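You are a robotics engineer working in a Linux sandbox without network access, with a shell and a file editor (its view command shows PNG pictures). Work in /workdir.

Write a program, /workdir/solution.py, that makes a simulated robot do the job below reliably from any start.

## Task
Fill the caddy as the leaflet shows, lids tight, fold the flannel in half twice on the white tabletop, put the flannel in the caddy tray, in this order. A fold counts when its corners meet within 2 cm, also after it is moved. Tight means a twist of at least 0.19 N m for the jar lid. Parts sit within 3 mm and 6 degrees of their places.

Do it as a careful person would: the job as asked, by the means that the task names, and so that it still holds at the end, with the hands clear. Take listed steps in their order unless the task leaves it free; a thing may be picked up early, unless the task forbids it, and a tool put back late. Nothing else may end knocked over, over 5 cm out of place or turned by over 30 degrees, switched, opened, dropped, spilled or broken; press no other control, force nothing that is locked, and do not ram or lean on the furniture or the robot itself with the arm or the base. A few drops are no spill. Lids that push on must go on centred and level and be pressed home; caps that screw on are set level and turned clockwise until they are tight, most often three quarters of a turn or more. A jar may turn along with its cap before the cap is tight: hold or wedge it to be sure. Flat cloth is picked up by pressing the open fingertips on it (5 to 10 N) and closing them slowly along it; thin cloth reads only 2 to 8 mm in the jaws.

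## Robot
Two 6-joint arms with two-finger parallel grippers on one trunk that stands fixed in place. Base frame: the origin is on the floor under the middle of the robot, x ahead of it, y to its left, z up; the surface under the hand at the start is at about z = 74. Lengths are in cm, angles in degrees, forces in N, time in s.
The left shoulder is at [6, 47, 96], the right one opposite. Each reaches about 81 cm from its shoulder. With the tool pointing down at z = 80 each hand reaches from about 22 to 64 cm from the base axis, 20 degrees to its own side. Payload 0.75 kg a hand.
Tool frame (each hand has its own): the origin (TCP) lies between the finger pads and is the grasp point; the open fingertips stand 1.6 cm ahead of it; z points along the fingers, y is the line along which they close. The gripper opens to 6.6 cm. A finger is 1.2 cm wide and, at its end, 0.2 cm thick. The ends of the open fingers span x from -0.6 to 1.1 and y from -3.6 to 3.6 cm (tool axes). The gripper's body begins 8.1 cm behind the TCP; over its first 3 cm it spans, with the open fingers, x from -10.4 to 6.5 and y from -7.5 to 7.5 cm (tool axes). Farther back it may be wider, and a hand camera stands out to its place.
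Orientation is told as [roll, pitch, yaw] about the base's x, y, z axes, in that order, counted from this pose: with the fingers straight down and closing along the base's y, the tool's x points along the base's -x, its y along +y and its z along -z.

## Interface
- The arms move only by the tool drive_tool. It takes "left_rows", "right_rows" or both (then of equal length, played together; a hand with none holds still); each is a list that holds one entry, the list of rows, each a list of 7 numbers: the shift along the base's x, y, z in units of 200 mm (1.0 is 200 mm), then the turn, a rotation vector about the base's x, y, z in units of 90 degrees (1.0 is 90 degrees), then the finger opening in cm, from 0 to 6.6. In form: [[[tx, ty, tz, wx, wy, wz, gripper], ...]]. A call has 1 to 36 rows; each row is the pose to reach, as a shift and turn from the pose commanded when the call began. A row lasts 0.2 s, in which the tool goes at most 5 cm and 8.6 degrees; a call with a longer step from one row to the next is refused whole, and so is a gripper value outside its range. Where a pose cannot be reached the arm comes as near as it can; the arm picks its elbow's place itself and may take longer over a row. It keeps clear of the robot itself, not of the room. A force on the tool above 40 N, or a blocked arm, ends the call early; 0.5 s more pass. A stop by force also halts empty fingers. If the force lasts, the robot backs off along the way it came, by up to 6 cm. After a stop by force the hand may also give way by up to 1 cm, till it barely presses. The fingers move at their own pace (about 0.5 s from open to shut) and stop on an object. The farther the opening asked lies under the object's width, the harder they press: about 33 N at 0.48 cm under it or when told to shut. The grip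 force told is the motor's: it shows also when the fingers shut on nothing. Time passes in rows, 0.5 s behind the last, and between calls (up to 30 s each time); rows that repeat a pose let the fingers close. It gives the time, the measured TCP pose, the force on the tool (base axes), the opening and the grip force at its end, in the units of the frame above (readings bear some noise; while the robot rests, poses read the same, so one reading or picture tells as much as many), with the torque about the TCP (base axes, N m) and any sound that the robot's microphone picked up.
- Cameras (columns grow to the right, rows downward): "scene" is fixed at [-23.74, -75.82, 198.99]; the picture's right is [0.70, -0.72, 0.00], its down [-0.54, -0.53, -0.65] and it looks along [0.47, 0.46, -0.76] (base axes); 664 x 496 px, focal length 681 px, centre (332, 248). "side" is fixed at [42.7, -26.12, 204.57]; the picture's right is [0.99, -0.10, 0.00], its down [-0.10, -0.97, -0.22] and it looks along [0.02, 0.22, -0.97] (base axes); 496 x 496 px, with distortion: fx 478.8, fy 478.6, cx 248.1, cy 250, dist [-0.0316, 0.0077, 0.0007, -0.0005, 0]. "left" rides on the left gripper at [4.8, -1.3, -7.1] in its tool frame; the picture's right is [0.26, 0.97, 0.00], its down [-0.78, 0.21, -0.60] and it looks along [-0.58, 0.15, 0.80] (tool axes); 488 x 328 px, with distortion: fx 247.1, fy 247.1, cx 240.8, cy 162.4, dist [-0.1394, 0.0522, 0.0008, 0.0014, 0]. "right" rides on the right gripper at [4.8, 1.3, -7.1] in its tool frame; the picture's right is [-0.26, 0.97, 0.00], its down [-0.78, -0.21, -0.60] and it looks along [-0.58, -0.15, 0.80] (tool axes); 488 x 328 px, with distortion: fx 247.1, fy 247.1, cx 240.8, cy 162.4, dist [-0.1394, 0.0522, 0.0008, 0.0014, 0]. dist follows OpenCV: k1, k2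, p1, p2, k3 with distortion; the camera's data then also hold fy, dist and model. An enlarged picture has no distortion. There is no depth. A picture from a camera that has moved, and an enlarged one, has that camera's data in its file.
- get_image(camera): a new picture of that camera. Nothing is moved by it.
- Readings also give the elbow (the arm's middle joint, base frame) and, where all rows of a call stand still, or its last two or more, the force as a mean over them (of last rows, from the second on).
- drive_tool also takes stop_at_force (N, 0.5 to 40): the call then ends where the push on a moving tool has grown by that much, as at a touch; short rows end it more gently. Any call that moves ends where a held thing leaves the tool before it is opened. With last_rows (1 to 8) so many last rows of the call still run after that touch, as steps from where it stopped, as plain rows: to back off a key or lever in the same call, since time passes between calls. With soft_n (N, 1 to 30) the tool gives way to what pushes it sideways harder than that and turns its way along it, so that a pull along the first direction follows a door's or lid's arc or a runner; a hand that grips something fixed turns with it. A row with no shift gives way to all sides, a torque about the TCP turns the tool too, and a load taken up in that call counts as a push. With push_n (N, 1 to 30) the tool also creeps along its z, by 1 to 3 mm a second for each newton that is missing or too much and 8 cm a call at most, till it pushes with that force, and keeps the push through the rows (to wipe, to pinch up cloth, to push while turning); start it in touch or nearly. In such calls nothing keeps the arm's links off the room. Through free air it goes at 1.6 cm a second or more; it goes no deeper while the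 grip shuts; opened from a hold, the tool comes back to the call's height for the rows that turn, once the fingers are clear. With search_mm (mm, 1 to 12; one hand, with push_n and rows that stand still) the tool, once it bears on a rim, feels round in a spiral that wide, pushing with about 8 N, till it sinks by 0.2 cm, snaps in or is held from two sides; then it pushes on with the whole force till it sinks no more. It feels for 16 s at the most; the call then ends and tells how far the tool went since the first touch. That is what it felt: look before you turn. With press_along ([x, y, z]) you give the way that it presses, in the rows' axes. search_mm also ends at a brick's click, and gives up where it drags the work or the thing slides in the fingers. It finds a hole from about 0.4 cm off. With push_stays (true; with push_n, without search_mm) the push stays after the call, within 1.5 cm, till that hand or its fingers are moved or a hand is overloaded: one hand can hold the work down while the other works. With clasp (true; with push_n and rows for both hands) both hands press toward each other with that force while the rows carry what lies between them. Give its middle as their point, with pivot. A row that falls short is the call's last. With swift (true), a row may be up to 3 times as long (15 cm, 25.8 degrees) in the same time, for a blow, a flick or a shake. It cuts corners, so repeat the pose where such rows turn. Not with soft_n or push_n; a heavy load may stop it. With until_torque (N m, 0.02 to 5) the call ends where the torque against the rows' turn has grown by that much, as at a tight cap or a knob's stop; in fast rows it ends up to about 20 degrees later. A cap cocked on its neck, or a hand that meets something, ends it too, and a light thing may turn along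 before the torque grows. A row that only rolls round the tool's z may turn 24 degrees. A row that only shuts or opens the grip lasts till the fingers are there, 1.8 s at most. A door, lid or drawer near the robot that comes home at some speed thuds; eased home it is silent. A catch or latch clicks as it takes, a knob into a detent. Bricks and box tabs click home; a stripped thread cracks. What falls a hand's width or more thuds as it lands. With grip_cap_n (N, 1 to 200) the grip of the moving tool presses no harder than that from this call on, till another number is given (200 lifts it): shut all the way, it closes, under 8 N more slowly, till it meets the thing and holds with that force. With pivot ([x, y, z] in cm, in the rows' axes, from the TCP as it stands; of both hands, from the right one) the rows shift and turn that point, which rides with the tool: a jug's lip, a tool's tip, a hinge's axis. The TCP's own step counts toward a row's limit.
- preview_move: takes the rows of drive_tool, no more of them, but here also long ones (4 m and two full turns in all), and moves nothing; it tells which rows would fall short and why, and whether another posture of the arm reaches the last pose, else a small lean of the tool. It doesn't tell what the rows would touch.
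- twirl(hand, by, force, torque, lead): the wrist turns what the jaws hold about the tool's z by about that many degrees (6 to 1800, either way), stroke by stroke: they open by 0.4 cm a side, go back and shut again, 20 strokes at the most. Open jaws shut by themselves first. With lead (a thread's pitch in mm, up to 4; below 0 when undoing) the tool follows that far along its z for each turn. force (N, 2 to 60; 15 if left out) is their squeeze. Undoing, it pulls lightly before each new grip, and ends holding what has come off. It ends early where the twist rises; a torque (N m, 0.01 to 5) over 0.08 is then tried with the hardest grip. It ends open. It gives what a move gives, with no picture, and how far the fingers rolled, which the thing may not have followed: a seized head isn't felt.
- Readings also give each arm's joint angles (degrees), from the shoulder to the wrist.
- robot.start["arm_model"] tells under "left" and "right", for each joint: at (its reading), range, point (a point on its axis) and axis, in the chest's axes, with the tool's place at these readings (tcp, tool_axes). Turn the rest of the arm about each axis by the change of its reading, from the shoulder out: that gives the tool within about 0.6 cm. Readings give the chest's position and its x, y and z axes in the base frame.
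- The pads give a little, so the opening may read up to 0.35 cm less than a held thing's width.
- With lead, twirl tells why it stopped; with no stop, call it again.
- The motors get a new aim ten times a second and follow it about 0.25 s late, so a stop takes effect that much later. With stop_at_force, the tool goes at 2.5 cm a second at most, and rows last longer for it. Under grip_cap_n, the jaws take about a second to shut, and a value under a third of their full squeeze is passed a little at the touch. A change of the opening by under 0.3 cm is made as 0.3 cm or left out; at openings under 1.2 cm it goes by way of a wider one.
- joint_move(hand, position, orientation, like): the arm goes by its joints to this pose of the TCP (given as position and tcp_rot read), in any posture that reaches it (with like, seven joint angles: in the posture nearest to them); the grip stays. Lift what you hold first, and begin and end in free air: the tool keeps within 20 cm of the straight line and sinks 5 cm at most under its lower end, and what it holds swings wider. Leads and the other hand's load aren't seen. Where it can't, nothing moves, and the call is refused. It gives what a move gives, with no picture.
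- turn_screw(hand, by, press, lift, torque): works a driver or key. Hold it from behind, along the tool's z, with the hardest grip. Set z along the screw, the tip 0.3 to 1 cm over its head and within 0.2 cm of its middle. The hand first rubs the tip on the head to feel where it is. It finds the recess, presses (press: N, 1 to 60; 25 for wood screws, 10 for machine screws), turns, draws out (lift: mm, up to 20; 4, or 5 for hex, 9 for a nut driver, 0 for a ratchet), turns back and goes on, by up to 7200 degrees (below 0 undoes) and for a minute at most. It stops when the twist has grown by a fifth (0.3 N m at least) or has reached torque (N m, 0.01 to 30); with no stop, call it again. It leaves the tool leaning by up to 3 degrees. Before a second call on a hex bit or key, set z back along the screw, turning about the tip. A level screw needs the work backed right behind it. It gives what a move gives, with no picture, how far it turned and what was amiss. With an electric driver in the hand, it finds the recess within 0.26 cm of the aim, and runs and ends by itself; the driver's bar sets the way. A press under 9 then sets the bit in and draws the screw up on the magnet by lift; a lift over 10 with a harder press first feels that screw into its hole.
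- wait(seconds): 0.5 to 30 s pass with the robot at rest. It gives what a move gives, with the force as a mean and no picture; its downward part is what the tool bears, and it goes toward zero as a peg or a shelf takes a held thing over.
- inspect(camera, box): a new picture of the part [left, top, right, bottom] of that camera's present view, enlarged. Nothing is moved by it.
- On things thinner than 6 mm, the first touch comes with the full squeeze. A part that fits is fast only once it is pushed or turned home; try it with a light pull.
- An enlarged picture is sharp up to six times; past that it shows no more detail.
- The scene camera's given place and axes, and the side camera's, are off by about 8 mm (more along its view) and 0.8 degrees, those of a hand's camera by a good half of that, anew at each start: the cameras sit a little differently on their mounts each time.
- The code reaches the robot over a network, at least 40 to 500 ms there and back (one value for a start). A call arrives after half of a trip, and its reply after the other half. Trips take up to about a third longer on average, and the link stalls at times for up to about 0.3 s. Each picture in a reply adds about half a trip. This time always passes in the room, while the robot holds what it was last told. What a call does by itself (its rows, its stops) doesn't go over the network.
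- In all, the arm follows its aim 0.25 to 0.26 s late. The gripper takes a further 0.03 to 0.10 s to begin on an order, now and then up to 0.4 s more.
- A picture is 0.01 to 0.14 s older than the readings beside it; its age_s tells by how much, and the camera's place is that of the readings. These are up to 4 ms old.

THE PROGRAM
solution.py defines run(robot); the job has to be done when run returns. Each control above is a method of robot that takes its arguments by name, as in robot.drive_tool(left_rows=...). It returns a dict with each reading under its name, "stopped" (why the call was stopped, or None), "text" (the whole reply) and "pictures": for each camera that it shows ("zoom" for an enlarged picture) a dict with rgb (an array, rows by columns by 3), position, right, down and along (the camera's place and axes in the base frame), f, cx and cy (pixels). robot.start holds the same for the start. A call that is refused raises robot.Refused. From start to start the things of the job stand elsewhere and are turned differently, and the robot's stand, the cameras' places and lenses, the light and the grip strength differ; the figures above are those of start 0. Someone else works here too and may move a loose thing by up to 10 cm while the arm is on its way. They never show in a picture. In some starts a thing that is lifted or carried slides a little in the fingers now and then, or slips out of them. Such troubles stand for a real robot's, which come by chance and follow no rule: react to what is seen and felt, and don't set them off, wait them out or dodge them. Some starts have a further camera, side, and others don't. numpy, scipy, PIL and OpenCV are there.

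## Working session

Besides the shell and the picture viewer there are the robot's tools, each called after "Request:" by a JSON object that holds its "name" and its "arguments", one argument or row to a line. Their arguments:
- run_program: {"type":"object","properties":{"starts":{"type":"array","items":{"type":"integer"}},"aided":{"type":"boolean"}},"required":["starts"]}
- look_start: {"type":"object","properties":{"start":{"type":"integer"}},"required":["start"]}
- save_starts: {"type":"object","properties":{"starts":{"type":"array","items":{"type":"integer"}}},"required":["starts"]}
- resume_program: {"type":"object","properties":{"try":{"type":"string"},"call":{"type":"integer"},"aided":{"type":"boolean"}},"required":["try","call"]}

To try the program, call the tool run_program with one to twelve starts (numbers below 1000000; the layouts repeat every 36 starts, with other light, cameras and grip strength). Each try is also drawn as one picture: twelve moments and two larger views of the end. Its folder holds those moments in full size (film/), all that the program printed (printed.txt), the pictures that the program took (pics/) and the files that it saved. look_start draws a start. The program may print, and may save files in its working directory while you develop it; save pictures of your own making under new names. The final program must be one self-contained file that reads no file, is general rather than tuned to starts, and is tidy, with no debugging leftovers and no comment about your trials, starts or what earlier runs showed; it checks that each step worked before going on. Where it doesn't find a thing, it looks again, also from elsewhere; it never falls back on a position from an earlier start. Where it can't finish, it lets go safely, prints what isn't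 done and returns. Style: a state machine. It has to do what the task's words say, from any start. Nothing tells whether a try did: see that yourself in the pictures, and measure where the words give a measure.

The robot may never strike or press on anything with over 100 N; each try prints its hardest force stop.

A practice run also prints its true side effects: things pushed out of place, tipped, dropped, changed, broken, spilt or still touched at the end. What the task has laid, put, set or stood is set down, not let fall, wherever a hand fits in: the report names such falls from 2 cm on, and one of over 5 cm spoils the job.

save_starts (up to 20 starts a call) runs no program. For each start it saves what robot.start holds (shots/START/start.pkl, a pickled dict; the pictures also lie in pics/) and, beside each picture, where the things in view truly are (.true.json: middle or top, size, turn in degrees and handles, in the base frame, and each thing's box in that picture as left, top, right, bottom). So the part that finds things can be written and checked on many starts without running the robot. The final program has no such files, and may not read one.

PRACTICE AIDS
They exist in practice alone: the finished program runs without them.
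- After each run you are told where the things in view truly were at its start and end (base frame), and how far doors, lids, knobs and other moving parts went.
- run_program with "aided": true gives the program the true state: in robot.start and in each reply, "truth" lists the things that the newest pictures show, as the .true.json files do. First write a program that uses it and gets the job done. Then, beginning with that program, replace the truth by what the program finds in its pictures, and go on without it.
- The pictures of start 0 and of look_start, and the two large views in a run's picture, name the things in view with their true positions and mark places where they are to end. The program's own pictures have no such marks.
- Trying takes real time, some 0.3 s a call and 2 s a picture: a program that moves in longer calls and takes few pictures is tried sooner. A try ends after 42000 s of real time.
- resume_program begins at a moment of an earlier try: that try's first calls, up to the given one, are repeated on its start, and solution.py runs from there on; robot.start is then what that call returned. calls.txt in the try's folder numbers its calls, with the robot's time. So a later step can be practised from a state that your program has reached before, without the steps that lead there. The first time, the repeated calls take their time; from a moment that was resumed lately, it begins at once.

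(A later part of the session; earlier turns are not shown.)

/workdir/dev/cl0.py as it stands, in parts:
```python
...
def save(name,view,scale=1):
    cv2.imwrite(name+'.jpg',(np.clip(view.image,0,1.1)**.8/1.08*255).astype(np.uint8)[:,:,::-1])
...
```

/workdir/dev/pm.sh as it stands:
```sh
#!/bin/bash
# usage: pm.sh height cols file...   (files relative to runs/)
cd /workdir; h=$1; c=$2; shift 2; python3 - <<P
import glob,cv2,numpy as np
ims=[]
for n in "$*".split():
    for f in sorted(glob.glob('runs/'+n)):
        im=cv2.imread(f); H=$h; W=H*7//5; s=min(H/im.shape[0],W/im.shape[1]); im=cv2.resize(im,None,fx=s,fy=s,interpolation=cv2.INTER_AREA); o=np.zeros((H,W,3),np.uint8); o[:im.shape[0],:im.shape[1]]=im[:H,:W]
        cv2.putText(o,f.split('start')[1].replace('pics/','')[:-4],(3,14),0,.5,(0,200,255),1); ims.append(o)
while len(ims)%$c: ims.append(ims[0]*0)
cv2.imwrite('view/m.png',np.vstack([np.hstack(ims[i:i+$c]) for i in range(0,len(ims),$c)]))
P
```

```bash
cd /workdir; cat src/77_stowing.py src/90_job.py
```

```text
# ---------------------------------------------------------------- putting the flannel into the tray

class Stower(Folder):
    """Takes the packet by its second fold, and carries it hanging into the tray."""

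    DEPTH = 5.2
    SAWING = ((-1.0, -4.0), (0.4, -3.5), (3.2, 3.5), (DEPTH, 0.0))

    def scoop_way(self, packet):
        """The hand's heading and its fingertip's way; that runs to and fro, or the fold would cling and roll up."""
        return packet.inward(NEAR), np.array([packet.spot(NEAR, depth) + aside * packet.inward(LEFT)
                                              for depth, aside in self.SAWING])

    @staticmethod
    def holding_place(packet):
        """How and where the left hand holds the packet down while the right one gets under it."""
        way, across = packet.inward(NEAR), packet.inward(LEFT)
        return (hand_rotation(heading(across), math.radians(30), heading(across - 0.6 * way)),
                packet.spot(LEFT, 2.4) + 3.0 * way + 0.4 * UP)

    def packet_place(self, packet):
        """Where the packet is to lie for the right hand to get under it; it is left where it is if that will do."""
        def demands(option):
            way, points = self.scoop_way(option)
            return ({self.rig.left: [resting_at(*self.holding_place(option))],
                     self.rig.right: [spatula_at(way, point, Arm.OPEN, 54) for point in points]}, option.border)

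        options = [Outline.placed(x, y, yaw, HALF_SHEET, HALF_SHEET)
                   for y in self.LINES + 2 for x, yaw in ((47, 5), (49, 15), (48, 25))]
        return self.first_fit([packet] + options, demands, "take up the flannel")

    def slide_packet(self, packet, goal):
        self.drag(packet, goal, {self.rig.left: (-1, 0, -45, 12)}, Arm.OPEN)

    def clamp_fold(self, packet):
        """Get the right hand's finger under the fold, and close until all four layers are held."""
        rig, (left, right) = self.rig, self.rig.arms
        way, across = packet.inward(NEAR), packet.inward(LEFT)
        self.come_over({left: shifted(resting_at(*self.holding_place(packet)), 14 * UP + way - 4 * across),
                        right: spatula_at(way, packet.spot(NEAR, 1.0) + 14 * UP, 5.0, 24)}, 5.0)
        packet = self.look_down(right, packet, (NEAR, LEFT))
        way, points = self.scoop_way(packet)
        rig.move(right, spatula_at(way, points[0] + 8 * UP, Arm.OPEN, 48), grip=Arm.OPEN)
        hold, _ = self.land({left: self.holding_place(packet)}, 4.0, 3.0)
        self.slip_under(right, way, points, Arm.OPEN, 54, 1.5)
        self.rise(hold, 5.0)
        self.scout.park(left)
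        spy_stow(self, 'scoop', packet)  #dbg
        self.flatten_grip(right, way, 4)
        self.check_layers(4, right)
        return packet

    def take_up(self, packet):
        """Take the packet by its fold and lift it till it hangs; returns how far it hangs below the fingertips."""
        arm, packet = self.rig.right, self.clamp_fold(packet)
        way, hang = packet.inward(NEAR), packet.depth - self.DEPTH + 0.6
        tip, rotation = arm.tip, hand_rotation(heading(way) + math.pi / 2, math.radians(10), heading(way))
        options = [fingertips_at(rotation, at_height(tip, TABLE_Z + hang + 7) - 7 * way - aside * ASIDE)
                   for aside in range(3, 24, 3)]
        high = self.first_fit(options, lambda pose: ({arm: [pose]}, []), "lift the flannel")
        self.rig.move(arm, shifted(arm.pose, 3 * UP - 1.5 * way), high, pace=1.5)
        spy_stow(self, 'hang', hang)  #dbg
        self.check_layers(4, arm)
        return hang

    def tray_track(self, hang):
        """The way along which the packet is drawn into the tray, and the hand's poses.

        They begin off to the packet's open side, so that its loose edges trail and do not fold under.
        """
        arm, caddy = self.rig.right, self.eyes.caddy
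        tray = carry(caddy, [*TRAY_MIDDLE, CADDY_FLOOR + 0.2])

        def track(option):
            way, quarter, lean, outward = option
            rotation = (turn(np.cross(toward(arm.bearing(tray)), UP) * math.radians(outward))
                        @ hand_rotation(heading(way) + quarter * math.pi / 2))
            knots = [(hang + 8, hang + 2.5, lean or 5 * quarter), (hang + 6.5, hang - 1, lean or 5 * quarter),
                     (hang, hang - 4.5, lean or 10), (3, 3.5, 10), (1, 0.8, 10), (0, 0.8, 10)]
            poses = lay_track(rotation, tray + (hang - 8.5) * way - 0.4 * rotation[:, 0], way, knots, (4, 7, 7, 4, 1))
            return [shifted(pose, 0.5 * max(9 - k, 0) * at_height(rotation[:, 0], 0)) for k, pose in enumerate(poses)]

        def effort(option):
            roll = abs(arm.joints_for(track(option)[-1])[5] - arm.q[5])
            return option[2] / 10 + option[3] / 6 + roll / 3 + 2 * abs(option[0] @ caddy[:3, 1]) + 2.5 * option[1]

        def demands(option):
            poses = track(option)
            return {arm: poses[::-3] + [poses[0], shifted(poses[-1], 2.1 * option[0] + 0.6 * UP)]}, []

        options = itertools.product((caddy[:3, 0], -caddy[:3, 0], -caddy[:3, 1]), (1, -1), (0, 10, 22), (0, 8, 16, 24))
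        option = self.first_fit(sorted(options, key=effort), demands, "lay the flannel into the tray", self.MARGINS[1:])
        dbg('TRAY', option[0] @ caddy[:3, :2], option[1:])  #dbg
        return option[0], track(option)

    def uncurl(self, arm, pose, way, level):
        """On the way to a pose, tip the hand and back: the packet, which curls toward its underside, springs flat."""
        places = [pose] + [frame(pose[:3, :3], at_height(pose[:3, 3] + step * way, level)) for step in (4, 8, 12, 16)]
        for angle, place in itertools.product(np.radians([-30, -22, -14]), places):
            tipped = fingertips_at(place[:3, :3] @ rot_x(angle), carry(place, TIP))
            if self.fits({arm: [place, tipped]}, [], *self.MARGINS[1]):
                dbg('UNCURL', math.degrees(angle), length(place[:2, 3] - pose[:2, 3]))  #dbg
                self.scout.travel(arm, place, level, pace=2.5)
                self.rig.move(arm, tipped, place, pace=1.5)
                if place is pose:
                    return
                break
        self.scout.travel(arm, pose, level, pace=2.5)

    def look_past_cloth(self):
        view = self.eyes.look("right")
        view.clear[cv2.dilate((view.material("purple") > 0.5).astype(np.uint8), np.ones((9, 9), np.uint8)) > 0] = 0
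        return view

    def stow(self, packet):
        """Carry the packet into the tray, wherever the caddy now stands. Returns where it should lie."""
        arm = self.rig.right
        self.scout.find_caddy(self.look_past_cloth, 60)
        hang = self.take_up(packet)
        lifted = arm.pose
        try:
            self.scout.hover(arm, *(self.eyes.caddy[:2, 3] - (0, 7)), 32.0)
            if not self.scout.caddy_unmoved(self.look_past_cloth()):
                self.scout.find_caddy(self.look_past_cloth, 35, 7.0)
            way, track = self.tray_track(hang)
        except Trouble:
            self.scout.travel(arm, lifted, Scout.TRAVEL_Z + hang, pace=2.5)
            raise
        self.uncurl(arm, shifted(track[0], 3 * UP), way, Scout.TRAVEL_Z + hang)
        self.check_layers(4, arm)
        self.lay({arm: track}, way)
        spy_stow(self, 'tray', way)  #dbg
        x, y, _ = carry(self.eyes.caddy, [*TRAY_MIDDLE, 0.0])
        return Outline.placed(x, y, math.degrees(heading(-way)), HALF_SHEET, HALF_SHEET)

    def tuck_in(self, packet):
        """Slide a packet that lies partly on the tray's rim to the tray's middle. Returns where it should lie."""
        caddy = self.eyes.caddy
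        yaw = heading(packet.forward)
        yaw -= wrap(4 * (yaw - heading(caddy[:3, 0]))) / 4
        goal = Outline.placed(*carry(caddy, [*TRAY_MIDDLE, 0.0])[:2], math.degrees(yaw), HALF_SHEET, HALF_SHEET)
        lead = 3.0 * unit(carry(inverse(packet.pose), goal.middle))
        self.drag(packet, goal, {self.rig.right: (*lead[:2], math.degrees(heading(lead)) % 180 - 90, 0)}, Arm.OPEN)
        return goal
# ---------------------------------------------------------------- the job

class Job:
    """The state machine: each state does one step, checks it and returns the next state."""

    TRIES = 6
    DRAGS = 4

    def __init__(self, robot):
        self.robot = robot
        self.rig = Rig(robot)
        self.eyes = Eyes(self.rig)
        self.bench = Bench(self.eyes)
        self.scout = Scout(self.rig, self.eyes, self.bench)
        self.fitter = Fitter(self.rig, self.eyes, self.bench, self.scout)
        self.folder = Stower(self.rig, self.eyes, self.bench, self.scout)
        self.flannel = Outline.placed(47.0, 7.0, 0.0, SHEET, SHEET)
        self.folds = 0
        self.drags = 0
        self.smoothings = 0
        self.calibrated = False
        self.to_do = list(PARTS)
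        self.lifted = set()
        self.troubles = 0

    def run(self):
        state = self.choose
        while state:
            try:
                state = state()
            except (Trouble, self.robot.Refused) as trouble:
                print(f"{state.__name__}: {trouble}")
                report_trouble(self, state, trouble)  #dbg
                self.troubles += 1
                state = self.recover if self.troubles < self.TRIES else self.give_up

    def choose(self):
        if not self.calibrated:
            return self.calibrate
        if not self.to_do:
            return self.view_flannel
        part = self.to_do[0]
        if part in self.bench.seated:
            return self.secure
        if part not in self.bench.loose:
            return self.survey
        in_reach = self.fitter.plan(self.rig.right, part, self.bench.loose[part]).score > 0.7
        return self.seat if in_reach else self.hand_over

    def calibrate(self):
        self.scout.calibrate()
        self.calibrated, self.troubles = True, 0
        return self.choose

    def survey(self):
        self.scout.survey([part for part in self.to_do if part not in self.bench.loose])
        return self.retrieve if self.to_do[0] is self.bench.astray else self.choose

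    def retrieve(self):
        """See from close by how the part that is astray rests, and stand it up if it has toppled."""
        part = self.to_do[0]
        for _ in range(4):
            pose = self.scout.toppled(part)
            if pose is None:
                return self.choose
            self.fitter.stand_up(part, pose)
        raise Trouble(f"the {part.name} does not stay upright")

    def pick(self, arm, part, plan):
        flannel = None if part in self.lifted else self.bench.cloth_under(part)
        if flannel is None:
            self.fitter.grip(arm, part, plan)
        else:
            foot = self.bench.loose[part]
            self.fitter.grip(arm, part, self.fitter.closing_along(arm, part, plan, foot - flannel))
            self.folder.strip_off(arm, foot, unit(foot - flannel))
        self.fitter.lift(arm, part)
        self.lifted.add(part)

    def hand_over(self):
        """The left hand stands the next part where the right one can take it."""
        arm, part = self.rig.left, self.to_do[0]
        self.scout.locate(arm, part)
        spot, plan = self.fitter.staging(part)
        self.pick(arm, part, plan)
        self.fitter.set_down(arm, part, self.fitter.hand_for(spot, plan))
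        return self.seat

    def seat(self):
        arm, part = self.rig.right, self.to_do[0]
        self.scout.locate(arm, part)
        plan = self.fitter.plan(arm, part, self.bench.loose[part])
        if plan.score < -0.3:
            raise Trouble(f"the right hand cannot take the {part.name} to its seat")
        self.pick(arm, part, plan)
        self.fitter.insert(arm, part, plan)
        return self.secure

    def secure(self):
        """Tighten the part if it is a lid or cap, and see that it sits right."""
        part = self.to_do[0]
        if part is LID:
            self.fitter.tighten_lid()
        elif part is CAP:
            self.fitter.press_cap()
        if not self.fitter.is_seated(part):
            raise Trouble(f"the {part.name} does not sit right")
        tell(self.robot, self.eyes, NAME[part])  #dbg
        self.to_do.pop(0)
        self.troubles = 0
        return self.choose

    def view_flannel(self):
        """See how the flannel lies; that tells what is to be done with it next."""
        expected = self.flannel
        stowed = self.bench.in_tray(expected.middle)
        if stowed:
            self.scout.find_caddy(self.folder.look_past_cloth, 45)
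        self.flannel = self.folder.find(expected, TABLE_Z + 0.1 + 0.15 * expected.folds + CADDY_FLOOR * stowed)
        if self.flannel.folds < expected.folds:
            raise Trouble("the flannel does not lie as it was laid")
        if not self.flannel.even:
            raise Trouble("the flannel's corners do not meet")
        if self.flannel.folds > self.folds:
            self.troubles = self.drags = 0
        self.folds = self.flannel.folds
        if self.folds == 2 and self.bench.in_tray(self.flannel.middle):
            return self.finish if self.bench.in_tray(self.flannel.corners) else self.tuck_in
        return (self.fold_once, self.fold_twice, self.stow)[self.folds]

    def in_place(self, goal, drag):
        """Whether the flannel lies at the goal; if not, it is dragged there and has to be viewed again."""
        if goal is self.flannel or self.drags and self.flannel.lies_as(goal, 1.5 * self.drags, 4.0 * self.drags):
            return True
        if self.drags == self.DRAGS:
            raise Trouble("the flannel does not follow the fingers")
        self.drags += 1
        drag(self.flannel, goal)
        self.flannel = goal
        return False

    def fold_once(self):
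        if self.flannel.rucked and self.smoothings < self.DRAGS:
            self.smoothings += 1
            self.folder.smooth(self.flannel)
        elif self.in_place(self.folder.sheet_place(), self.folder.spread):
            self.flannel = self.folder.fold_sheet(self.flannel)
        return self.view_flannel

    def fold_twice(self):
        if self.in_place(self.folder.strip_place(), self.folder.turn_strip):
            self.flannel = self.folder.fold_strip(self.flannel)
        return self.view_flannel

    def stow(self):
        if self.in_place(self.folder.packet_place(self.flannel), self.folder.slide_packet):
            self.flannel = self.folder.stow(self.flannel)
        return self.view_flannel

    def tuck_in(self):
        self.drags += 1
        if self.drags > self.DRAGS:
            raise Trouble("the flannel does not follow the fingers")
        self.flannel = self.folder.tuck_in(self.flannel)
        return self.view_flannel

    def recover(self):
        """Empty the hands and lift them; what was being handled has to be looked for anew."""
        self.empty_hands()
        self.lift_hands()
        if self.to_do:
            slipped = self.bench.loose.pop(self.to_do[0], None) is None
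            self.bench.astray = self.to_do[0] if slipped or self.troubles > 1 else self.bench.astray
        return self.choose

    def empty_hands(self):
        if self.to_do:
            self.fitter.put_back()
        else:
            self.folder.put_down()

    def lift_hands(self):
        for arm in self.rig.arms:
            if arm.place[2] < Scout.TRAVEL_Z:
                self.rig.set_grip(arm, min(arm.width + 1.0, Arm.OPEN))
                self.rig.move(arm, shifted(arm.pose, (Scout.TRAVEL_Z - arm.place[2]) * UP), pace=1.5)
            if arm.grip < Arm.OPEN:
                self.rig.set_grip(arm, Arm.OPEN, 4)

    def give_up(self):
        for step in (self.empty_hands, self.lift_hands):
            try:
                step()
            except (Trouble, self.robot.Refused) as trouble:
                print(f"while letting go: {trouble}")
        steps = ["fold the flannel once", "fold it again", "put it in the tray"][self.folds:]
        print("not done: " + ", ".join([f"seat the {part.name}" for part in self.to_do] + steps))

    def finish(self):
        self.lift_hands()
        print("done")


def run(robot):
    Job(robot).run()
```

View /workdir/runs/207_start10118/film.png

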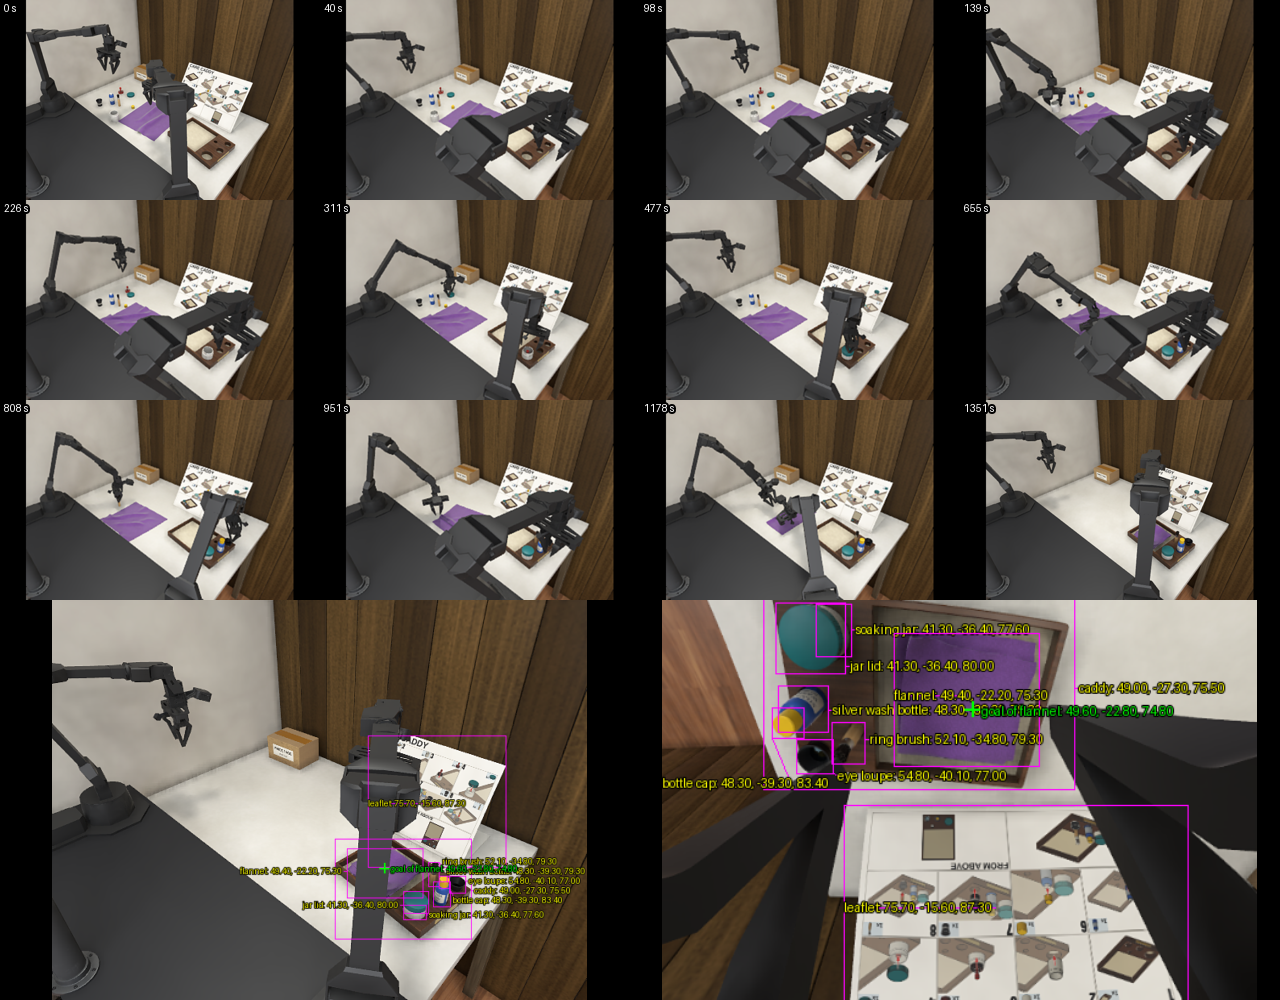

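```bash
cd /workdir; cp solution.py keep/final_207.py; cp -r src keep/src_207; dev/pm.sh 328 4 207_start10118/pics/{683_left,684_right,702_left,715_left,717_left,719_left,743_right,748_right,752_right,759_left,761_right,763_right,780_right,788_right,790_right}.png; sed -n '675,800p' runs/207_start10118/calls.txt | cut -c1-110 | grep -v "preview" | tail -125 | awk '{printf "%s | ", substr($0,1,40)} NR%4==0{print ""}'; wc -l runs/207_start10118/calls.txt
```

```text
675 1203.0 s drive_tool | 676 1205.7 s drive_tool | 677 1207.9 s drive_tool | 678 1211.4 s drive_tool | 
679 1214.7 s drive_tool | 680 1216.6 s drive_tool | 681 1217.9 s drive_tool | 682 1219.8 s drive_tool | 
683 1224.9 s drive_tool | 684 1225.0 s get_image | 685 1227.8 s drive_tool | 686 1230.3 s drive_tool | 
687 1234.6 s drive_tool | 688 1237.5 s drive_tool | 689 1237.6 s get_image | 690 1239.6 s drive_tool | 
691 1243.5 s drive_tool | 692 1243.6 s get_image | 693 1246.4 s drive_tool | 694 1250.1 s drive_tool | 
695 1252.2 s drive_tool | 696 1257.3 s drive_tool | 697 1264.0 s drive_tool | 698 1266.2 s drive_tool | 
699 1266.4 s get_image | 700 1268.8 s drive_tool | 701 1268.9 s get_image | 702 1274.9 s drive_tool | 
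703 1275.1 s get_image | 704 1277.5 s drive_tool | 705 1279.2 s drive_tool | 706 1280.5 s drive_tool | 
707 1281.8 s drive_tool | 708 1283.7 s drive_tool | 709 1285.1 s drive_tool | 710 1286.8 s drive_tool | 
711 1288.1 s drive_tool | 712 1289.8 s drive_tool | 713 1297.5 s drive_tool | 714 1300.1 s drive_tool | 
715 1302.4 s drive_tool | 716 1306.3 s drive_tool | 717 1311.4 s drive_tool | 718 1315.7 s drive_tool | 
719 1315.9 s get_image | 720 1321.6 s drive_tool | 721 1327.5 s drive_tool | 722 1330.0 s drive_tool | 
723 1336.0 s drive_tool | 724 1338.1 s drive_tool | 725 1340.3 s drive_tool | 726 1345.5 s drive_tool | 
727 1345.7 s get_image | 728 1347.3 s drive_tool | 729 1347.5 s get_image | 730 1349.2 s drive_tool | 
731 1351.1 s drive_tool | 731 runs/207_start10118/calls.txt
```

View /workdir/view/m.png

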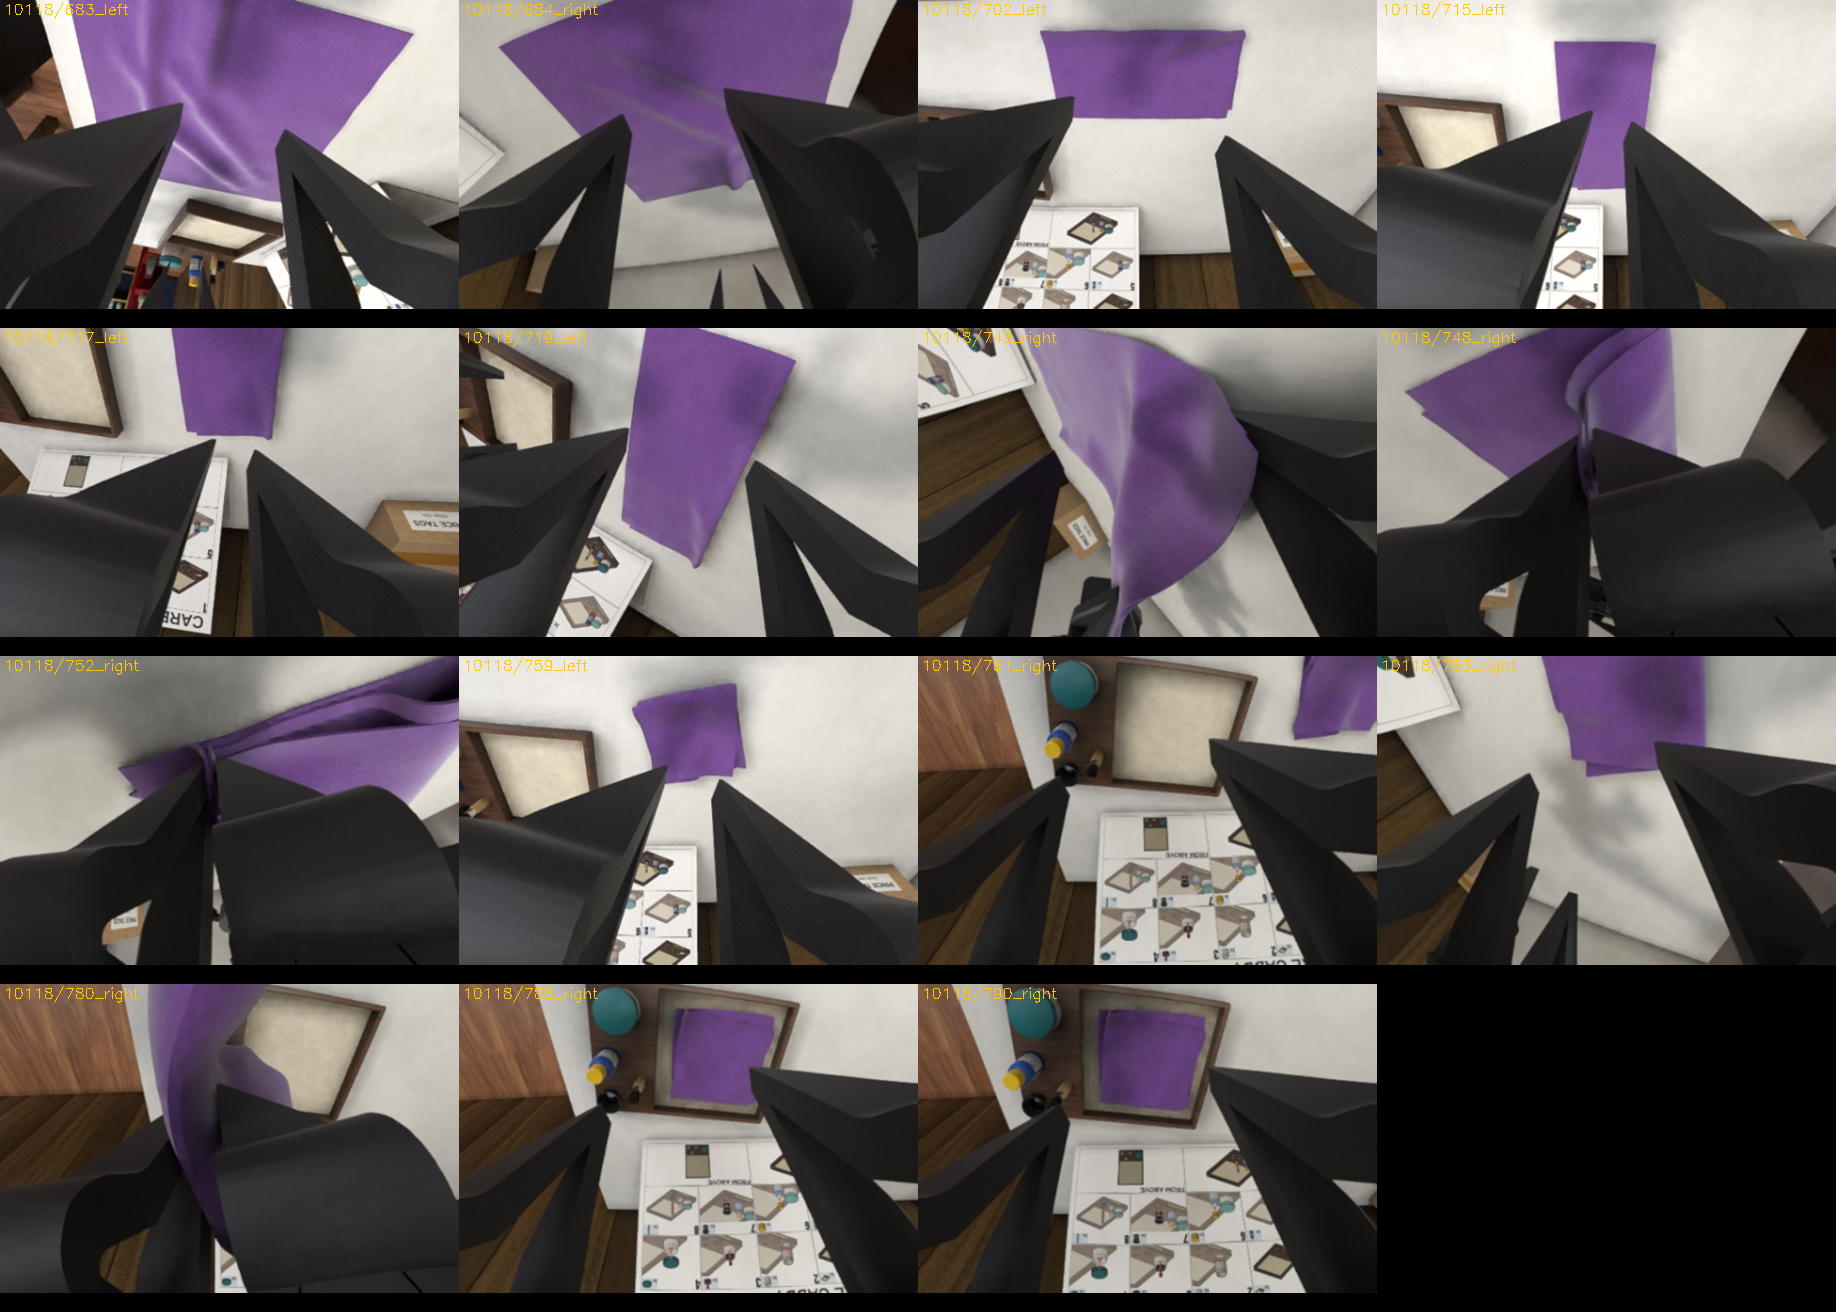

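```bash
cd /workdir; cat src/70_outline.py src/72_touch.py
```

```text
# ---------------------------------------------------------------- the flannel's outline

SHEET = 29.7
DIAGONAL = SHEET * math.sqrt(2)
NEAR, RIGHT, FAR, LEFT = range(4)


class Outline:
    """The flannel seen from above: its near left, near right, far right and far left corner.

    Once it is folded, the side that counts as near is the one with the last fold.
    """

    def __init__(self, corners):
        self.corners = corners
        self.middle = at_height(corners.mean(0), TABLE_Z)
        self.forward = unit(corners[2] + corners[3] - corners[0] - corners[1])
        self.pose = frame(rot_z(heading(self.forward)), self.middle)
        self.sides = length(corners - np.roll(corners, -1, axis=0))
        self.diagonals = length(corners[:2] - corners[2:])
        self.depth, self.width = self.sides[[RIGHT, LEFT]].mean(), self.sides[[NEAR, FAR]].mean()

    @staticmethod
    def placed(x, y, yaw, depth, width):
        corners = [(a * depth / 2, b * width / 2, 0.2) for a, b in ((-1, 1), (-1, -1), (1, -1), (1, 1))]
        return Outline(carry(table_pose(x, y, yaw), corners))

    @property
    def folds(self):
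        return int(self.depth < 0.72 * SHEET) + int(self.width < 0.72 * SHEET)

    @property
    def rucked(self):
        """Whether the flannel lies open, but far from square."""
        return self.folds == 0 and (self.sides.min() < SHEET - 3.0 or np.ptp(self.diagonals) > 2.0)

    @property
    def even(self):
        """Whether the sides are as long as they are when the corners of each fold meet."""
        return self.folds == 0 or all(-2.8 < side - SHEET / 2 < 2.0 for side in np.sort(self.sides)[:2 * self.folds])

    @property
    def border(self):
        return np.linspace(self.corners, np.roll(self.corners, -1, axis=0), 12).reshape(-1, 3)

    def inward(self, side):
        return np.cross(UP, unit(self.corners[(side + 1) % 4] - self.corners[side]))

    def spot(self, side, inset):
        """The point that far inward of a side's middle."""
        middle = (self.corners[side] + self.corners[(side + 1) % 4]) / 2
        return at_height(middle, TABLE_Z) + inset * self.inward(side)

    def lies_as(self, other, shift=1.5, turning=4.0):
        return length(self.middle - other.middle) < shift and angle_between(self.forward, other.forward) < turning


def cloth_border(view, z):
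    """Points on the flannel's border, as far as the picture shows it, taken to lie at height z."""
    mask = ((view.material("purple") > 0.5) & (view.clear > 0)).astype(np.uint8)
    mask = cv2.morphologyEx(mask, cv2.MORPH_OPEN, np.ones((3, 3), np.uint8))
    contours = cv2.findContours(mask, cv2.RETR_EXTERNAL, cv2.CHAIN_APPROX_NONE)[0]
    contours = [c[:, 0].astype(float) for c in contours if cv2.contourArea(c) > 0.002 * mask.size]
    if not contours:
        return np.zeros((0, 3))
    uv = np.vstack(contours)
    normals = np.vstack([unit(np.roll(c, -4, axis=0) - np.roll(c, 4, axis=0))[:, ::-1] * [-1, 1] for c in contours])
    offsets = np.arange(-5.0, 5.1, 0.5)
    line = uv[:, None] + offsets[:, None] * normals[:, None]
    tint = sample(view.image[..., 2] - view.image[..., 1], line)
    inside, outside = tint[:, :3].mean(1), tint[:, -3:].mean(1)
    share = np.clip((tint - outside[:, None]) / np.maximum(inside - outside, 1e-3)[:, None], 0, 1)
    uv = uv + (0.5 * share.sum(1) - 5.25)[:, None] * normals
    good = (sample(view.clear, line).min(1) > 0.99) & (inside - outside > 0.05)
    points = view.on_level(uv[good], z)
    return points[(length(points - view.eye) < 2.6 * (view.eye[2] - z)) & (points[:, 0] < 74.0)]


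def box_around(points, forward):
    """The smallest rectangle around the points: near left, near right, far right and far left corner."""
    box = cv2.boxPoints(cv2.minAreaRect(points[:, :2].astype(np.float32))).astype(float)
    box = np.column_stack([box, np.full(4, points[0, 2])])
    turns = [wrap(heading(corner - box.mean(0)) - heading(forward)) for corner in box]
    box = box[np.argsort(turns)]
    return min((np.roll(box, k, axis=0) for k in range(4)), key=lambda c: -unit(c[2] + c[3] - c[0] - c[1]) @ forward)


def fit_sides(corners, points, reaches=(2.0, 0.8, 0.4)):
    """Move each side of a quadrilateral onto the points near it.

    Returns the new corners and, for each side, the share of its length that is seen in place.
    """
    for reach in reaches:
        lines, seen = [], []
        for a, b in zip(corners, np.roll(corners, -1, axis=0)):
            out = np.cross(unit(b - a), UP)
            part, off = (points - a) @ (b - a) / length(b - a) ** 2, (points - a) @ out
            near = (np.abs(part - 0.5) < 0.47) & (np.abs(off) < reach)
            terms, ends = np.column_stack([1 - part, part])[near], np.zeros(2)
            for _ in range(4):
                weighted = terms.T / (1 + ((off[near] - terms @ ends) / (reach / 3)) ** 2)
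                ends = np.linalg.solve(weighted @ terms + [[0.21, -0.2], [-0.2, 0.21]], weighted @ off[near])
            lines.append(np.cross([*(a + ends[0] * out)[:2], 1.0], [*(b + ends[1] * out)[:2], 1.0]))
            seen.append(len(set((part[near] * 16).astype(int))) / 16)
        meets = np.cross(np.roll(lines, 1, axis=0), lines)
        corners = np.column_stack([meets[:, :2] / meets[:, 2:], corners[:, 2]])
    return corners, np.array(seen)
# ---------------------------------------------------------------- fingertips on cloth

def fingertips_at(rotation, point):
    return frame(rotation, point - rotation @ TIP)


def resting_at(rotation, point):
    """The hand's pose with the lower edge of its fingertips on the point's level."""
    return fingertips_at(rotation, point + 0.6 * abs(rotation[2, 0]) * UP)


def spatula_at(way, point, width, lean):
    """The hand lies low, pointing along a way, with its lower fingertip at the point."""
    rotation = hand_rotation(heading(way) + math.pi / 2, math.radians(lean), heading(way))
    return fingertips_at(rotation, point + (width / 2 + 0.15) * rotation[:, 1] * np.sign(rotation[2, 1]))


def between(knots, counts):
    """Even steps from each knot to the next, so many each time; the last knot is the last step."""
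    return np.vstack([np.linspace(a, b, count, endpoint=False) for a, b, count in zip(knots, knots[1:], counts)]
                     + [knots[-1]])


def lay_track(rotation, end, way, knots, counts):
    """Poses that lay hanging cloth along a way, so many from each knot (distance before the end, height, lean) on."""
    return [fingertips_at(turn(np.cross(-way, UP) * math.radians(lean)) @ rotation, end - before * way + height * UP)
            for before, height, lean in between(knots, counts)]


def jaws_on(layers):
    """The least and the most that the jaws read on so many layers lying flat."""
    return 0.03 + 0.055 * layers, 0.28 + 0.05 * layers


class Toucher:
    """Finds the flannel, and lands on it, drags, pinches and lays it."""

    MARGINS = ((36, 1.5), (30, 0.8), (20, 0.3))

    def __init__(self, rig, eyes, bench, scout):
        self.rig, self.eyes, self.bench, self.scout = rig, eyes, bench, scout

    def border_from_above(self, places, level):
        points = [np.zeros((0, 3))]
        for x, y in places:
            arms = self.rig.arms if y > -6 else self.rig.arms[::-1]
            view = self.scout.overlook(arms[0], x, y, 30.0) or self.scout.overlook(arms[1], x, y, 30.0)
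            if view:
                points.append(cloth_border(view, level))
        return np.vstack(points)

    def find(self, expected, level=TABLE_Z + 0.2):
        """The flannel's outline; it is looked for where it is expected, then all over the table."""
        guess, seen = expected, 0.0
        for attempt in range(4):
            (x, y), reach = guess.middle[:2], np.ptp(guess.corners[:, 0]) / 2
            places = [(x - 1, y)] if reach < 10 and not attempt else [(x - 0.7 * reach, y), (x + 0.55 * reach, y)]
            points = self.border_from_above(places, level)
            if len(points) < 60 or attempt == 2:
                points = self.border_from_above([(30, 12), (43, 12), (55, 12), (40, 38), (42, -22)], level)
            if len(points) >= 60:
                corners, seen = fit_sides(box_around(points, expected.forward), points)
                guess = Outline(corners)
                spy_outline(self, guess, seen, points)  #dbg
                least, mean = (0.15, 0.5) if attempt and guess.rucked else (0.3, 0.68)
                if seen.min() > least and seen.mean() > mean and guess.sides.min() > 0.4 * SHEET:
                    return guess
        raise Trouble("the flannel's outline is not in sight")

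    def look_down(self, arm, outline, sides, depth=SHEET):
        """The outline, corrected by what the hand's camera shows of these sides, within that depth of the first."""
        points = cloth_border(self.eyes.look(arm.side), outline.corners[0, 2])
        points = points[(points - outline.spot(sides[0], 0.0)) @ outline.inward(sides[0]) < depth]
        corners, seen = fit_sides(outline.corners, points, (3.5, 2.0, 0.8, 0.4))
        dbg('DOWN', arm.side, seen, length(corners - outline.corners))  #dbg
        if seen[list(sides)].min() < 0.06:
            raise Trouble("the flannel is not where it was")
        return Outline(corners)

    def fits(self, poses, cloth, elbow, gap):
        """Whether the hands reach their poses ({arm: poses}), and they and the cloth's points keep clear of things."""
        obstacles, to_caddy = self.bench.obstacles(), inverse(self.eyes.caddy)
        return (all((np.abs(carry(to_caddy, point)[:2]) - CADDY_HALF).max() > gap / 2 for point in cloth)
                and all(arm.reaches(pose, elbow, 125.0) for arm in poses for pose in poses[arm])
                and all(hand_gap(carry(inverse(pose), obstacles), 6.0) > gap
                        and self.bench.room_gap(pose) > -4 * (pose[0, 3] > 45) for arm in poses for pose in poses[arm]))

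    def first_fit(self, options, demands, purpose, margins=MARGINS):
        """The first option with room for the hands and the cloth; demands(option) gives their poses and points."""
        for elbow, gap in margins:
            for option in options:
                if self.fits(*demands(option), elbow, gap):
                    return option
        raise Trouble(f"there is no room to {purpose}")

    def come_over(self, goals, grip=None):
        """Bring the hands to poses above the flannel, passing over the caddy's things."""
        rig = self.rig
        if len(goals) == 1:
            self.scout.park(rig.other(*goals))
        low = {arm: shifted(arm.pose, (Scout.TRAVEL_Z - arm.place[2]) * UP) for arm in goals
               if arm.place[2] < Scout.TRAVEL_Z - 1}
        if low:
            rig.move_all(low)
        rig.move_all({arm: shifted(pose, max(Scout.TRAVEL_Z - pose[2, 3], 0) * UP) for arm, pose in goals.items()},
                     4.0, grip)

    def land(self, places, width, force, pulls=None):
        """Set the open fingertips down at their places ({arm: (rotation, point)}) and bear on them.

        Returns the commands that keep up the force, and the points touched.
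        """
        rig = self.rig
        poses = {arm: resting_at(*place) for arm, place in places.items()}
        rig.move_all({arm: shifted(pose, 2.5 * UP) for arm, pose in poses.items()}, grip=width)
        rig.move_all({arm: shifted(pose, 0.9 * UP) for arm, pose in poses.items()}, 1.0)
        for height in (0.8, 0.7, 0.6):
            if max(length((arm.place - pose[:3, 3])[:2]) for arm, pose in poses.items()) > 0.07:
                rig.follow({arm: arm.line(shifted(pose, height * UP), 1.0, least=3) for arm, pose in poses.items()})
        paths = {arm: arm.line(pose, 0.3, least=3) for arm, pose in poses.items()}
        down = {arm: arm.commands(path) for arm, path in paths.items()}
        self.play({arm: rows + [arm.pressing(rows[-1], f) for f in (2, 4, 5)] for arm, rows in down.items()})
        touched, commands = {}, {}
        for arm, (rotation, point) in places.items():
            point = at_height(point, arm.lowest)
            touched[arm] = point + (pulls[arm] if pulls else 0)
            here, there = (arm.joints_for(resting_at(rotation, p)) for p in (point, touched[arm]))
            middle, half = arm.slack(here)
            base = here + middle + half * np.sign(paths[arm][-1] - paths[arm][0])
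            commands[arm] = [arm.pressing(base + (there - here) * part, f)
                             for part, f in ((0.5, 5), (1, 5), (1, (5 + force) / 2), (1, force))]
        self.play(commands)
        return {arm: rows[-1] for arm, rows in commands.items()}, touched

    def play(self, commands, grips=None):
        stop = self.rig.play(commands, grips)
        if stop:
            raise Trouble(stop)

    def shut(self, hold, rows=2):
        """Close the fingers slowly, each step taking that many rows, while the arms keep their commands."""
        for _ in range(4):
            widths = {arm: np.append(np.repeat(np.arange(min(arm.grip, arm.width + 0.1) - 0.33, 0.2, -0.33), rows),
                                     [0.0] * 3) for arm in hold}
            count = max(len(some) for some in widths.values())
            if not self.rig.play({arm: [hold[arm]] * count for arm in hold}, widths):
                return

    def rise(self, hold, height):
        """Ease the force off and lift the hands straight up."""
        paths = {arm: arm.commands(arm.line(shifted(arm.pose, (height + 0.1) * UP), max(0.4, height / 4), least=3))
                 for arm in hold}
        self.play({arm: list(np.linspace(hold[arm], path[0], 4)[1:-1]) + path for arm, path in paths.items()})

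    def spatula(self, way, point, width, lean):
        """The low-lying hand's pose, steeper than that lean where the robot's own platform is close behind it."""
        behind = at_height(point - 0.4 * way, TABLE_Z)
        while lean > 30 and self.bench.room_gap(spatula_at(way, behind, width, lean)) < -8:
            lean -= 1
        return spatula_at(way, point, width, lean)

    def slip_under(self, arm, way, points, width, lean, force=0.0, onward=()):
        """Slide the lower fingertip along the table through the points, and close on the cloth that lies on it.

        Before it closes it slides on by each of the onward steps; they may be made up one by one.
        """
        rig = self.rig

        def pose(point, z, opening=width, leaning=lean):
            return self.spatula(way, at_height(point, z), opening, leaning)

        def slide(knots):
            steps = between(knots, np.ceil(length(np.diff(knots, axis=0)) / 0.42).astype(int))
            rows = arm.commands([arm.joints_for(pose(step, level)) for step in steps])
            forces = np.interp((steps - points[0]) @ way, (2.0, 3.5), (force, -1.0))
            stop = rig.play({arm: [arm.pressing(*row) for row in zip(rows, forces)] + rows[-1:]})
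            dbg('SLID', arm.side, arm.force, pose(knots[-1], level)[:3, 3] - arm.place)  #dbg
            if stop or length(pose(knots[-1], level)[:3, 3] - arm.place) > 2.0:
                raise Trouble("the fingertip does not slide on the table")
            return knots[-1]

        rig.move(arm, pose(points[0], TABLE_Z + 8, leaning=lean - 6), pose(points[0], TABLE_Z + 1.2), grip=width)
        rig.follow({arm: arm.line(pose(points[0], TABLE_Z + 0.6), 1.0, least=3)})
        rig.press(arm, pose(points[0], TABLE_Z - 0.15), 4.0, 0.3)
        level = arm.lowest
        end = slide(points)
        for step in onward:
            end = slide([end, end + step])
        spy_slide(self, arm)  #dbg
        parts = np.linspace(1, 0, 9)[1:]
        commands = arm.commands([arm.joints_for(pose(end, level + 0.45 - 0.3 * part, part * width,
                                                     49 + (lean - 49) * part)) for part in parts])
        if rig.play({arm: commands + commands[-1:] * 2}, {arm: parts * width}):
            self.shut({arm: commands[-1]})
        dbg('SCOOP', arm.side, level - TABLE_Z, arm.width)  #dbg

    def flatten_grip(self, arm, way, layers):
        """Where the fold stands curled up between the jaws, open them a little to let it unroll, and close again."""
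        for _ in range(3):
            if arm.width > jaws_on(layers)[1] - 0.02:
                self.rig.move(arm, shifted(arm.pose, 0.7 * UP), pace=1.0, touching=True)
                self.rig.set_grip(arm, 1.6, 4)
                self.rig.move(arm, shifted(arm.pose, -0.4 * way), pace=1.0, touching=True)
                self.shut({arm: arm.q + arm.lag}, 1)
                dbg('AGAIN', arm.side, arm.width)  #dbg

    @staticmethod
    def check_layers(layers, *arms):
        least, most = jaws_on(layers)
        if not all(least < arm.width < most for arm in arms):
            raise Trouble("the fingers do not hold the flannel as meant")

    def drag(self, outline, goal, hands, width, stretch=0.0):
        """Slide the flannel to a goal; hands: {arm: (x, y, yaw, lean)} in the flannel's own axes."""
        begin, end = table_values(outline.pose), table_values(goal.pose)
        end[2] = begin[2] + math.degrees(wrap(math.radians(end[2] - begin[2])))

        def track(arm, option, count, level=outline.corners[0, 2]):
            (x, y, yaw, lean), (twist, more, share) = hands[arm], option
            rotation = hand_rotation(math.radians(yaw + twist), math.radians(lean + more))
            return [table_pose(*(begin + (end - begin) * part))
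                    @ resting_at(rotation, np.array([x, share * y + np.sign(y) * stretch * part, level - TABLE_Z]))
                    for part in np.linspace(0, 1, count)]

        def effort(option):
            return abs(option[0]) / 30 + option[1] / 10 + 6 * (1 - option[2])

        options = list(itertools.product((0, -25, 25, -50, 50, -90, 90), (0, 10, 20, 30), (1.0, 0.65)))
        tracks = [{option: track(arm, option, 5) for option in options} for arm in hands]
        usable = [[option for option in options if self.fits({arm: some[option]}, [], *self.MARGINS[-1])]
                  for arm, some in zip(hands, tracks)]
        choices = ([some[option] for some, option in zip(tracks, choice)] + [choice] for choice in
                   sorted(itertools.product(*usable), key=lambda choice: sum(map(effort, choice))))
        choices = [choice for choice in itertools.islice(choices, 400) if len(hands) == 1 or all(
            hand_gap(carry(inverse(one) @ other, HAND_SKIN), width) > 1.0 for one, other in zip(*choice[:2]))]
        chosen = dict(zip(hands, self.first_fit(choices, lambda choice: (dict(zip(hands, choice)), []),
                                                "drag the flannel")[-1]))
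        dbg('DRAG', begin, end, list(chosen.values()))  #dbg
        first = {arm: track(arm, option, 1)[0] for arm, option in chosen.items()}
        self.come_over(first, width)
        _, touched = self.land({arm: (pose[:3, :3], at_height(carry(pose, TIP), outline.corners[0, 2]))
                                for arm, pose in first.items()}, width, 5.0)
        count = 8 + int(length(end[:2] - begin[:2]) / 1.5 + abs(end[2] - begin[2]) / 7)
        commands = {arm: [arm.pressing(command, 4.5) for command in
                          arm.commands([arm.joints_for(pose) for pose in track(arm, option, count, touched[arm][2])])]
                    for arm, option in chosen.items()}
        self.play(commands)
        self.rise({arm: rows[-1] for arm, rows in commands.items()}, 4.0)

    def strip_off(self, arm, foot, way):
        """Draw the part in a hand off the flannel, which the other hand holds back in case it clings."""
        other = self.rig.other(arm)
        places = [(hand_rotation(other.bearing(point) + twist, lean, other.bearing(point)), point)
                  for point in foot + 0.1 * UP - np.outer((12, 14, 16, 18, 22, 26), way)
                  for lean in np.radians([25, 35, 45, 15]) for twist in np.radians([0, -30, 30])]
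        places = [place for place in places
                  if hand_gap(carry(inverse(resting_at(*place)) @ arm.pose, HAND_SKIN), 4.0) > 2.0]
        place = self.first_fit(places, lambda place: ({other: [resting_at(*place)]}, []), "hold the flannel back",
                               self.MARGINS[-1:])
        pulls = [[shifted(arm.pose, reach * (rot_z(angle) @ way) + height * UP)
                  for reach, height in ((0, 0.5), (8, 0.6), (10.5, 6.5))]
                 for angle in np.radians([0, -15, 15, -30, 30, -50, 50])]
        pull = self.first_fit(pulls, lambda poses: ({arm: poses}, []), "draw the part off", ((20, 2.0), (20, 0.3)))
        self.scout.travel(other, shifted(resting_at(*place), 5 * UP - 8 * way))
        hold, _ = self.land({other: place}, 2.5, 26.0)
        self.rig.play({arm: arm.commands(arm.route(pull, 1.2))})
        spy_strip(self, arm)  #dbg
        self.rise(hold, 5.0)
        self.scout.park(other)

    def lay(self, tracks, way):
        """Lay what hangs from the hands along their tracks, open the fingers and lift them off."""
        rig = self.rig
        rig.follow({arm: arm.line(track[0], 1.5) + [arm.joints_for(pose) for pose in track]
                    for arm, track in tracks.items()})
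        widths = [1, 2, 3, 4, 5, 6, 6]
        rig.play({arm: arm.commands([arm.joints_for(shifted(track[-1], width * (0.1 * UP + 0.35 * way)))
                                     for width in widths]) for arm, track in tracks.items()},
                 dict.fromkeys(tracks, widths))
        rig.move_all({arm: shifted(arm.pose, 7 * UP + 1.5 * way) for arm in tracks}, 1.5)

    def put_down(self):
        """Lower cloth that is still in the fingers onto what lies below, let go and draw the fingers out."""
        holding = [arm for arm in self.rig.arms if arm.grip < 0.5]
        if holding:
            over_caddy = min((np.abs(carry(inverse(self.eyes.caddy), arm.tip)[:2]) - CADDY_HALF).max()
                             for arm in holding) < 8
            drop = max(min(arm.tip[2] for arm in holding) - TABLE_Z - (4.0 if over_caddy else 1.0), 0)
            self.rig.play({arm: arm.commands(arm.line(shifted(arm.pose, -drop * UP), 1.2)) for arm in holding},
                          stop_at_force=15)
            self.rig.play({arm: [arm.q + arm.lag] * 3 for arm in holding}, dict.fromkeys(holding, [0.7, 1.4, 2.0]))
        low = [arm for arm in self.rig.arms if arm.tip[2] < TABLE_Z + 5]
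        if low:
            self.rig.move_all({arm: shifted(arm.pose, 2.2 * UP - 4 * arm.pose[:3, 2]) for arm in low}, 1.0)
```

```bash
cd /workdir; python3 - <<'Q'
from PIL import Image, ImageOps
import numpy as np
R='runs/207_start10118/pics/'
items=[('702_left',(100,10,350,140)),('717_left',(230,0,400,130)),('752_right',(100,60,300,200)),('759_left',(150,10,310,140)),('763_right',(130,0,350,140)),('790_right',(150,0,330,150))]
W=Image.new('RGB',(1800,1000))
for i,(n,b) in enumerate(items):
    im=Image.open(R+n+'.png').convert('RGB')
    if n=='717_left': b=(150,0,320,135)
    im=im.crop(b); s=min(600/im.width,500/im.height); im=im.resize((int(im.width*s),int(im.height*s)),Image.LANCZOS)
    a=np.asarray(im).astype(float); a=np.clip((a-40)*1.7,0,255).astype(np.uint8)
    W.paste(Image.fromarray(a),(600*(i%3),500*(i//3)))
W.save('view/z10118.png')
Q
```

```text
(no output)
```

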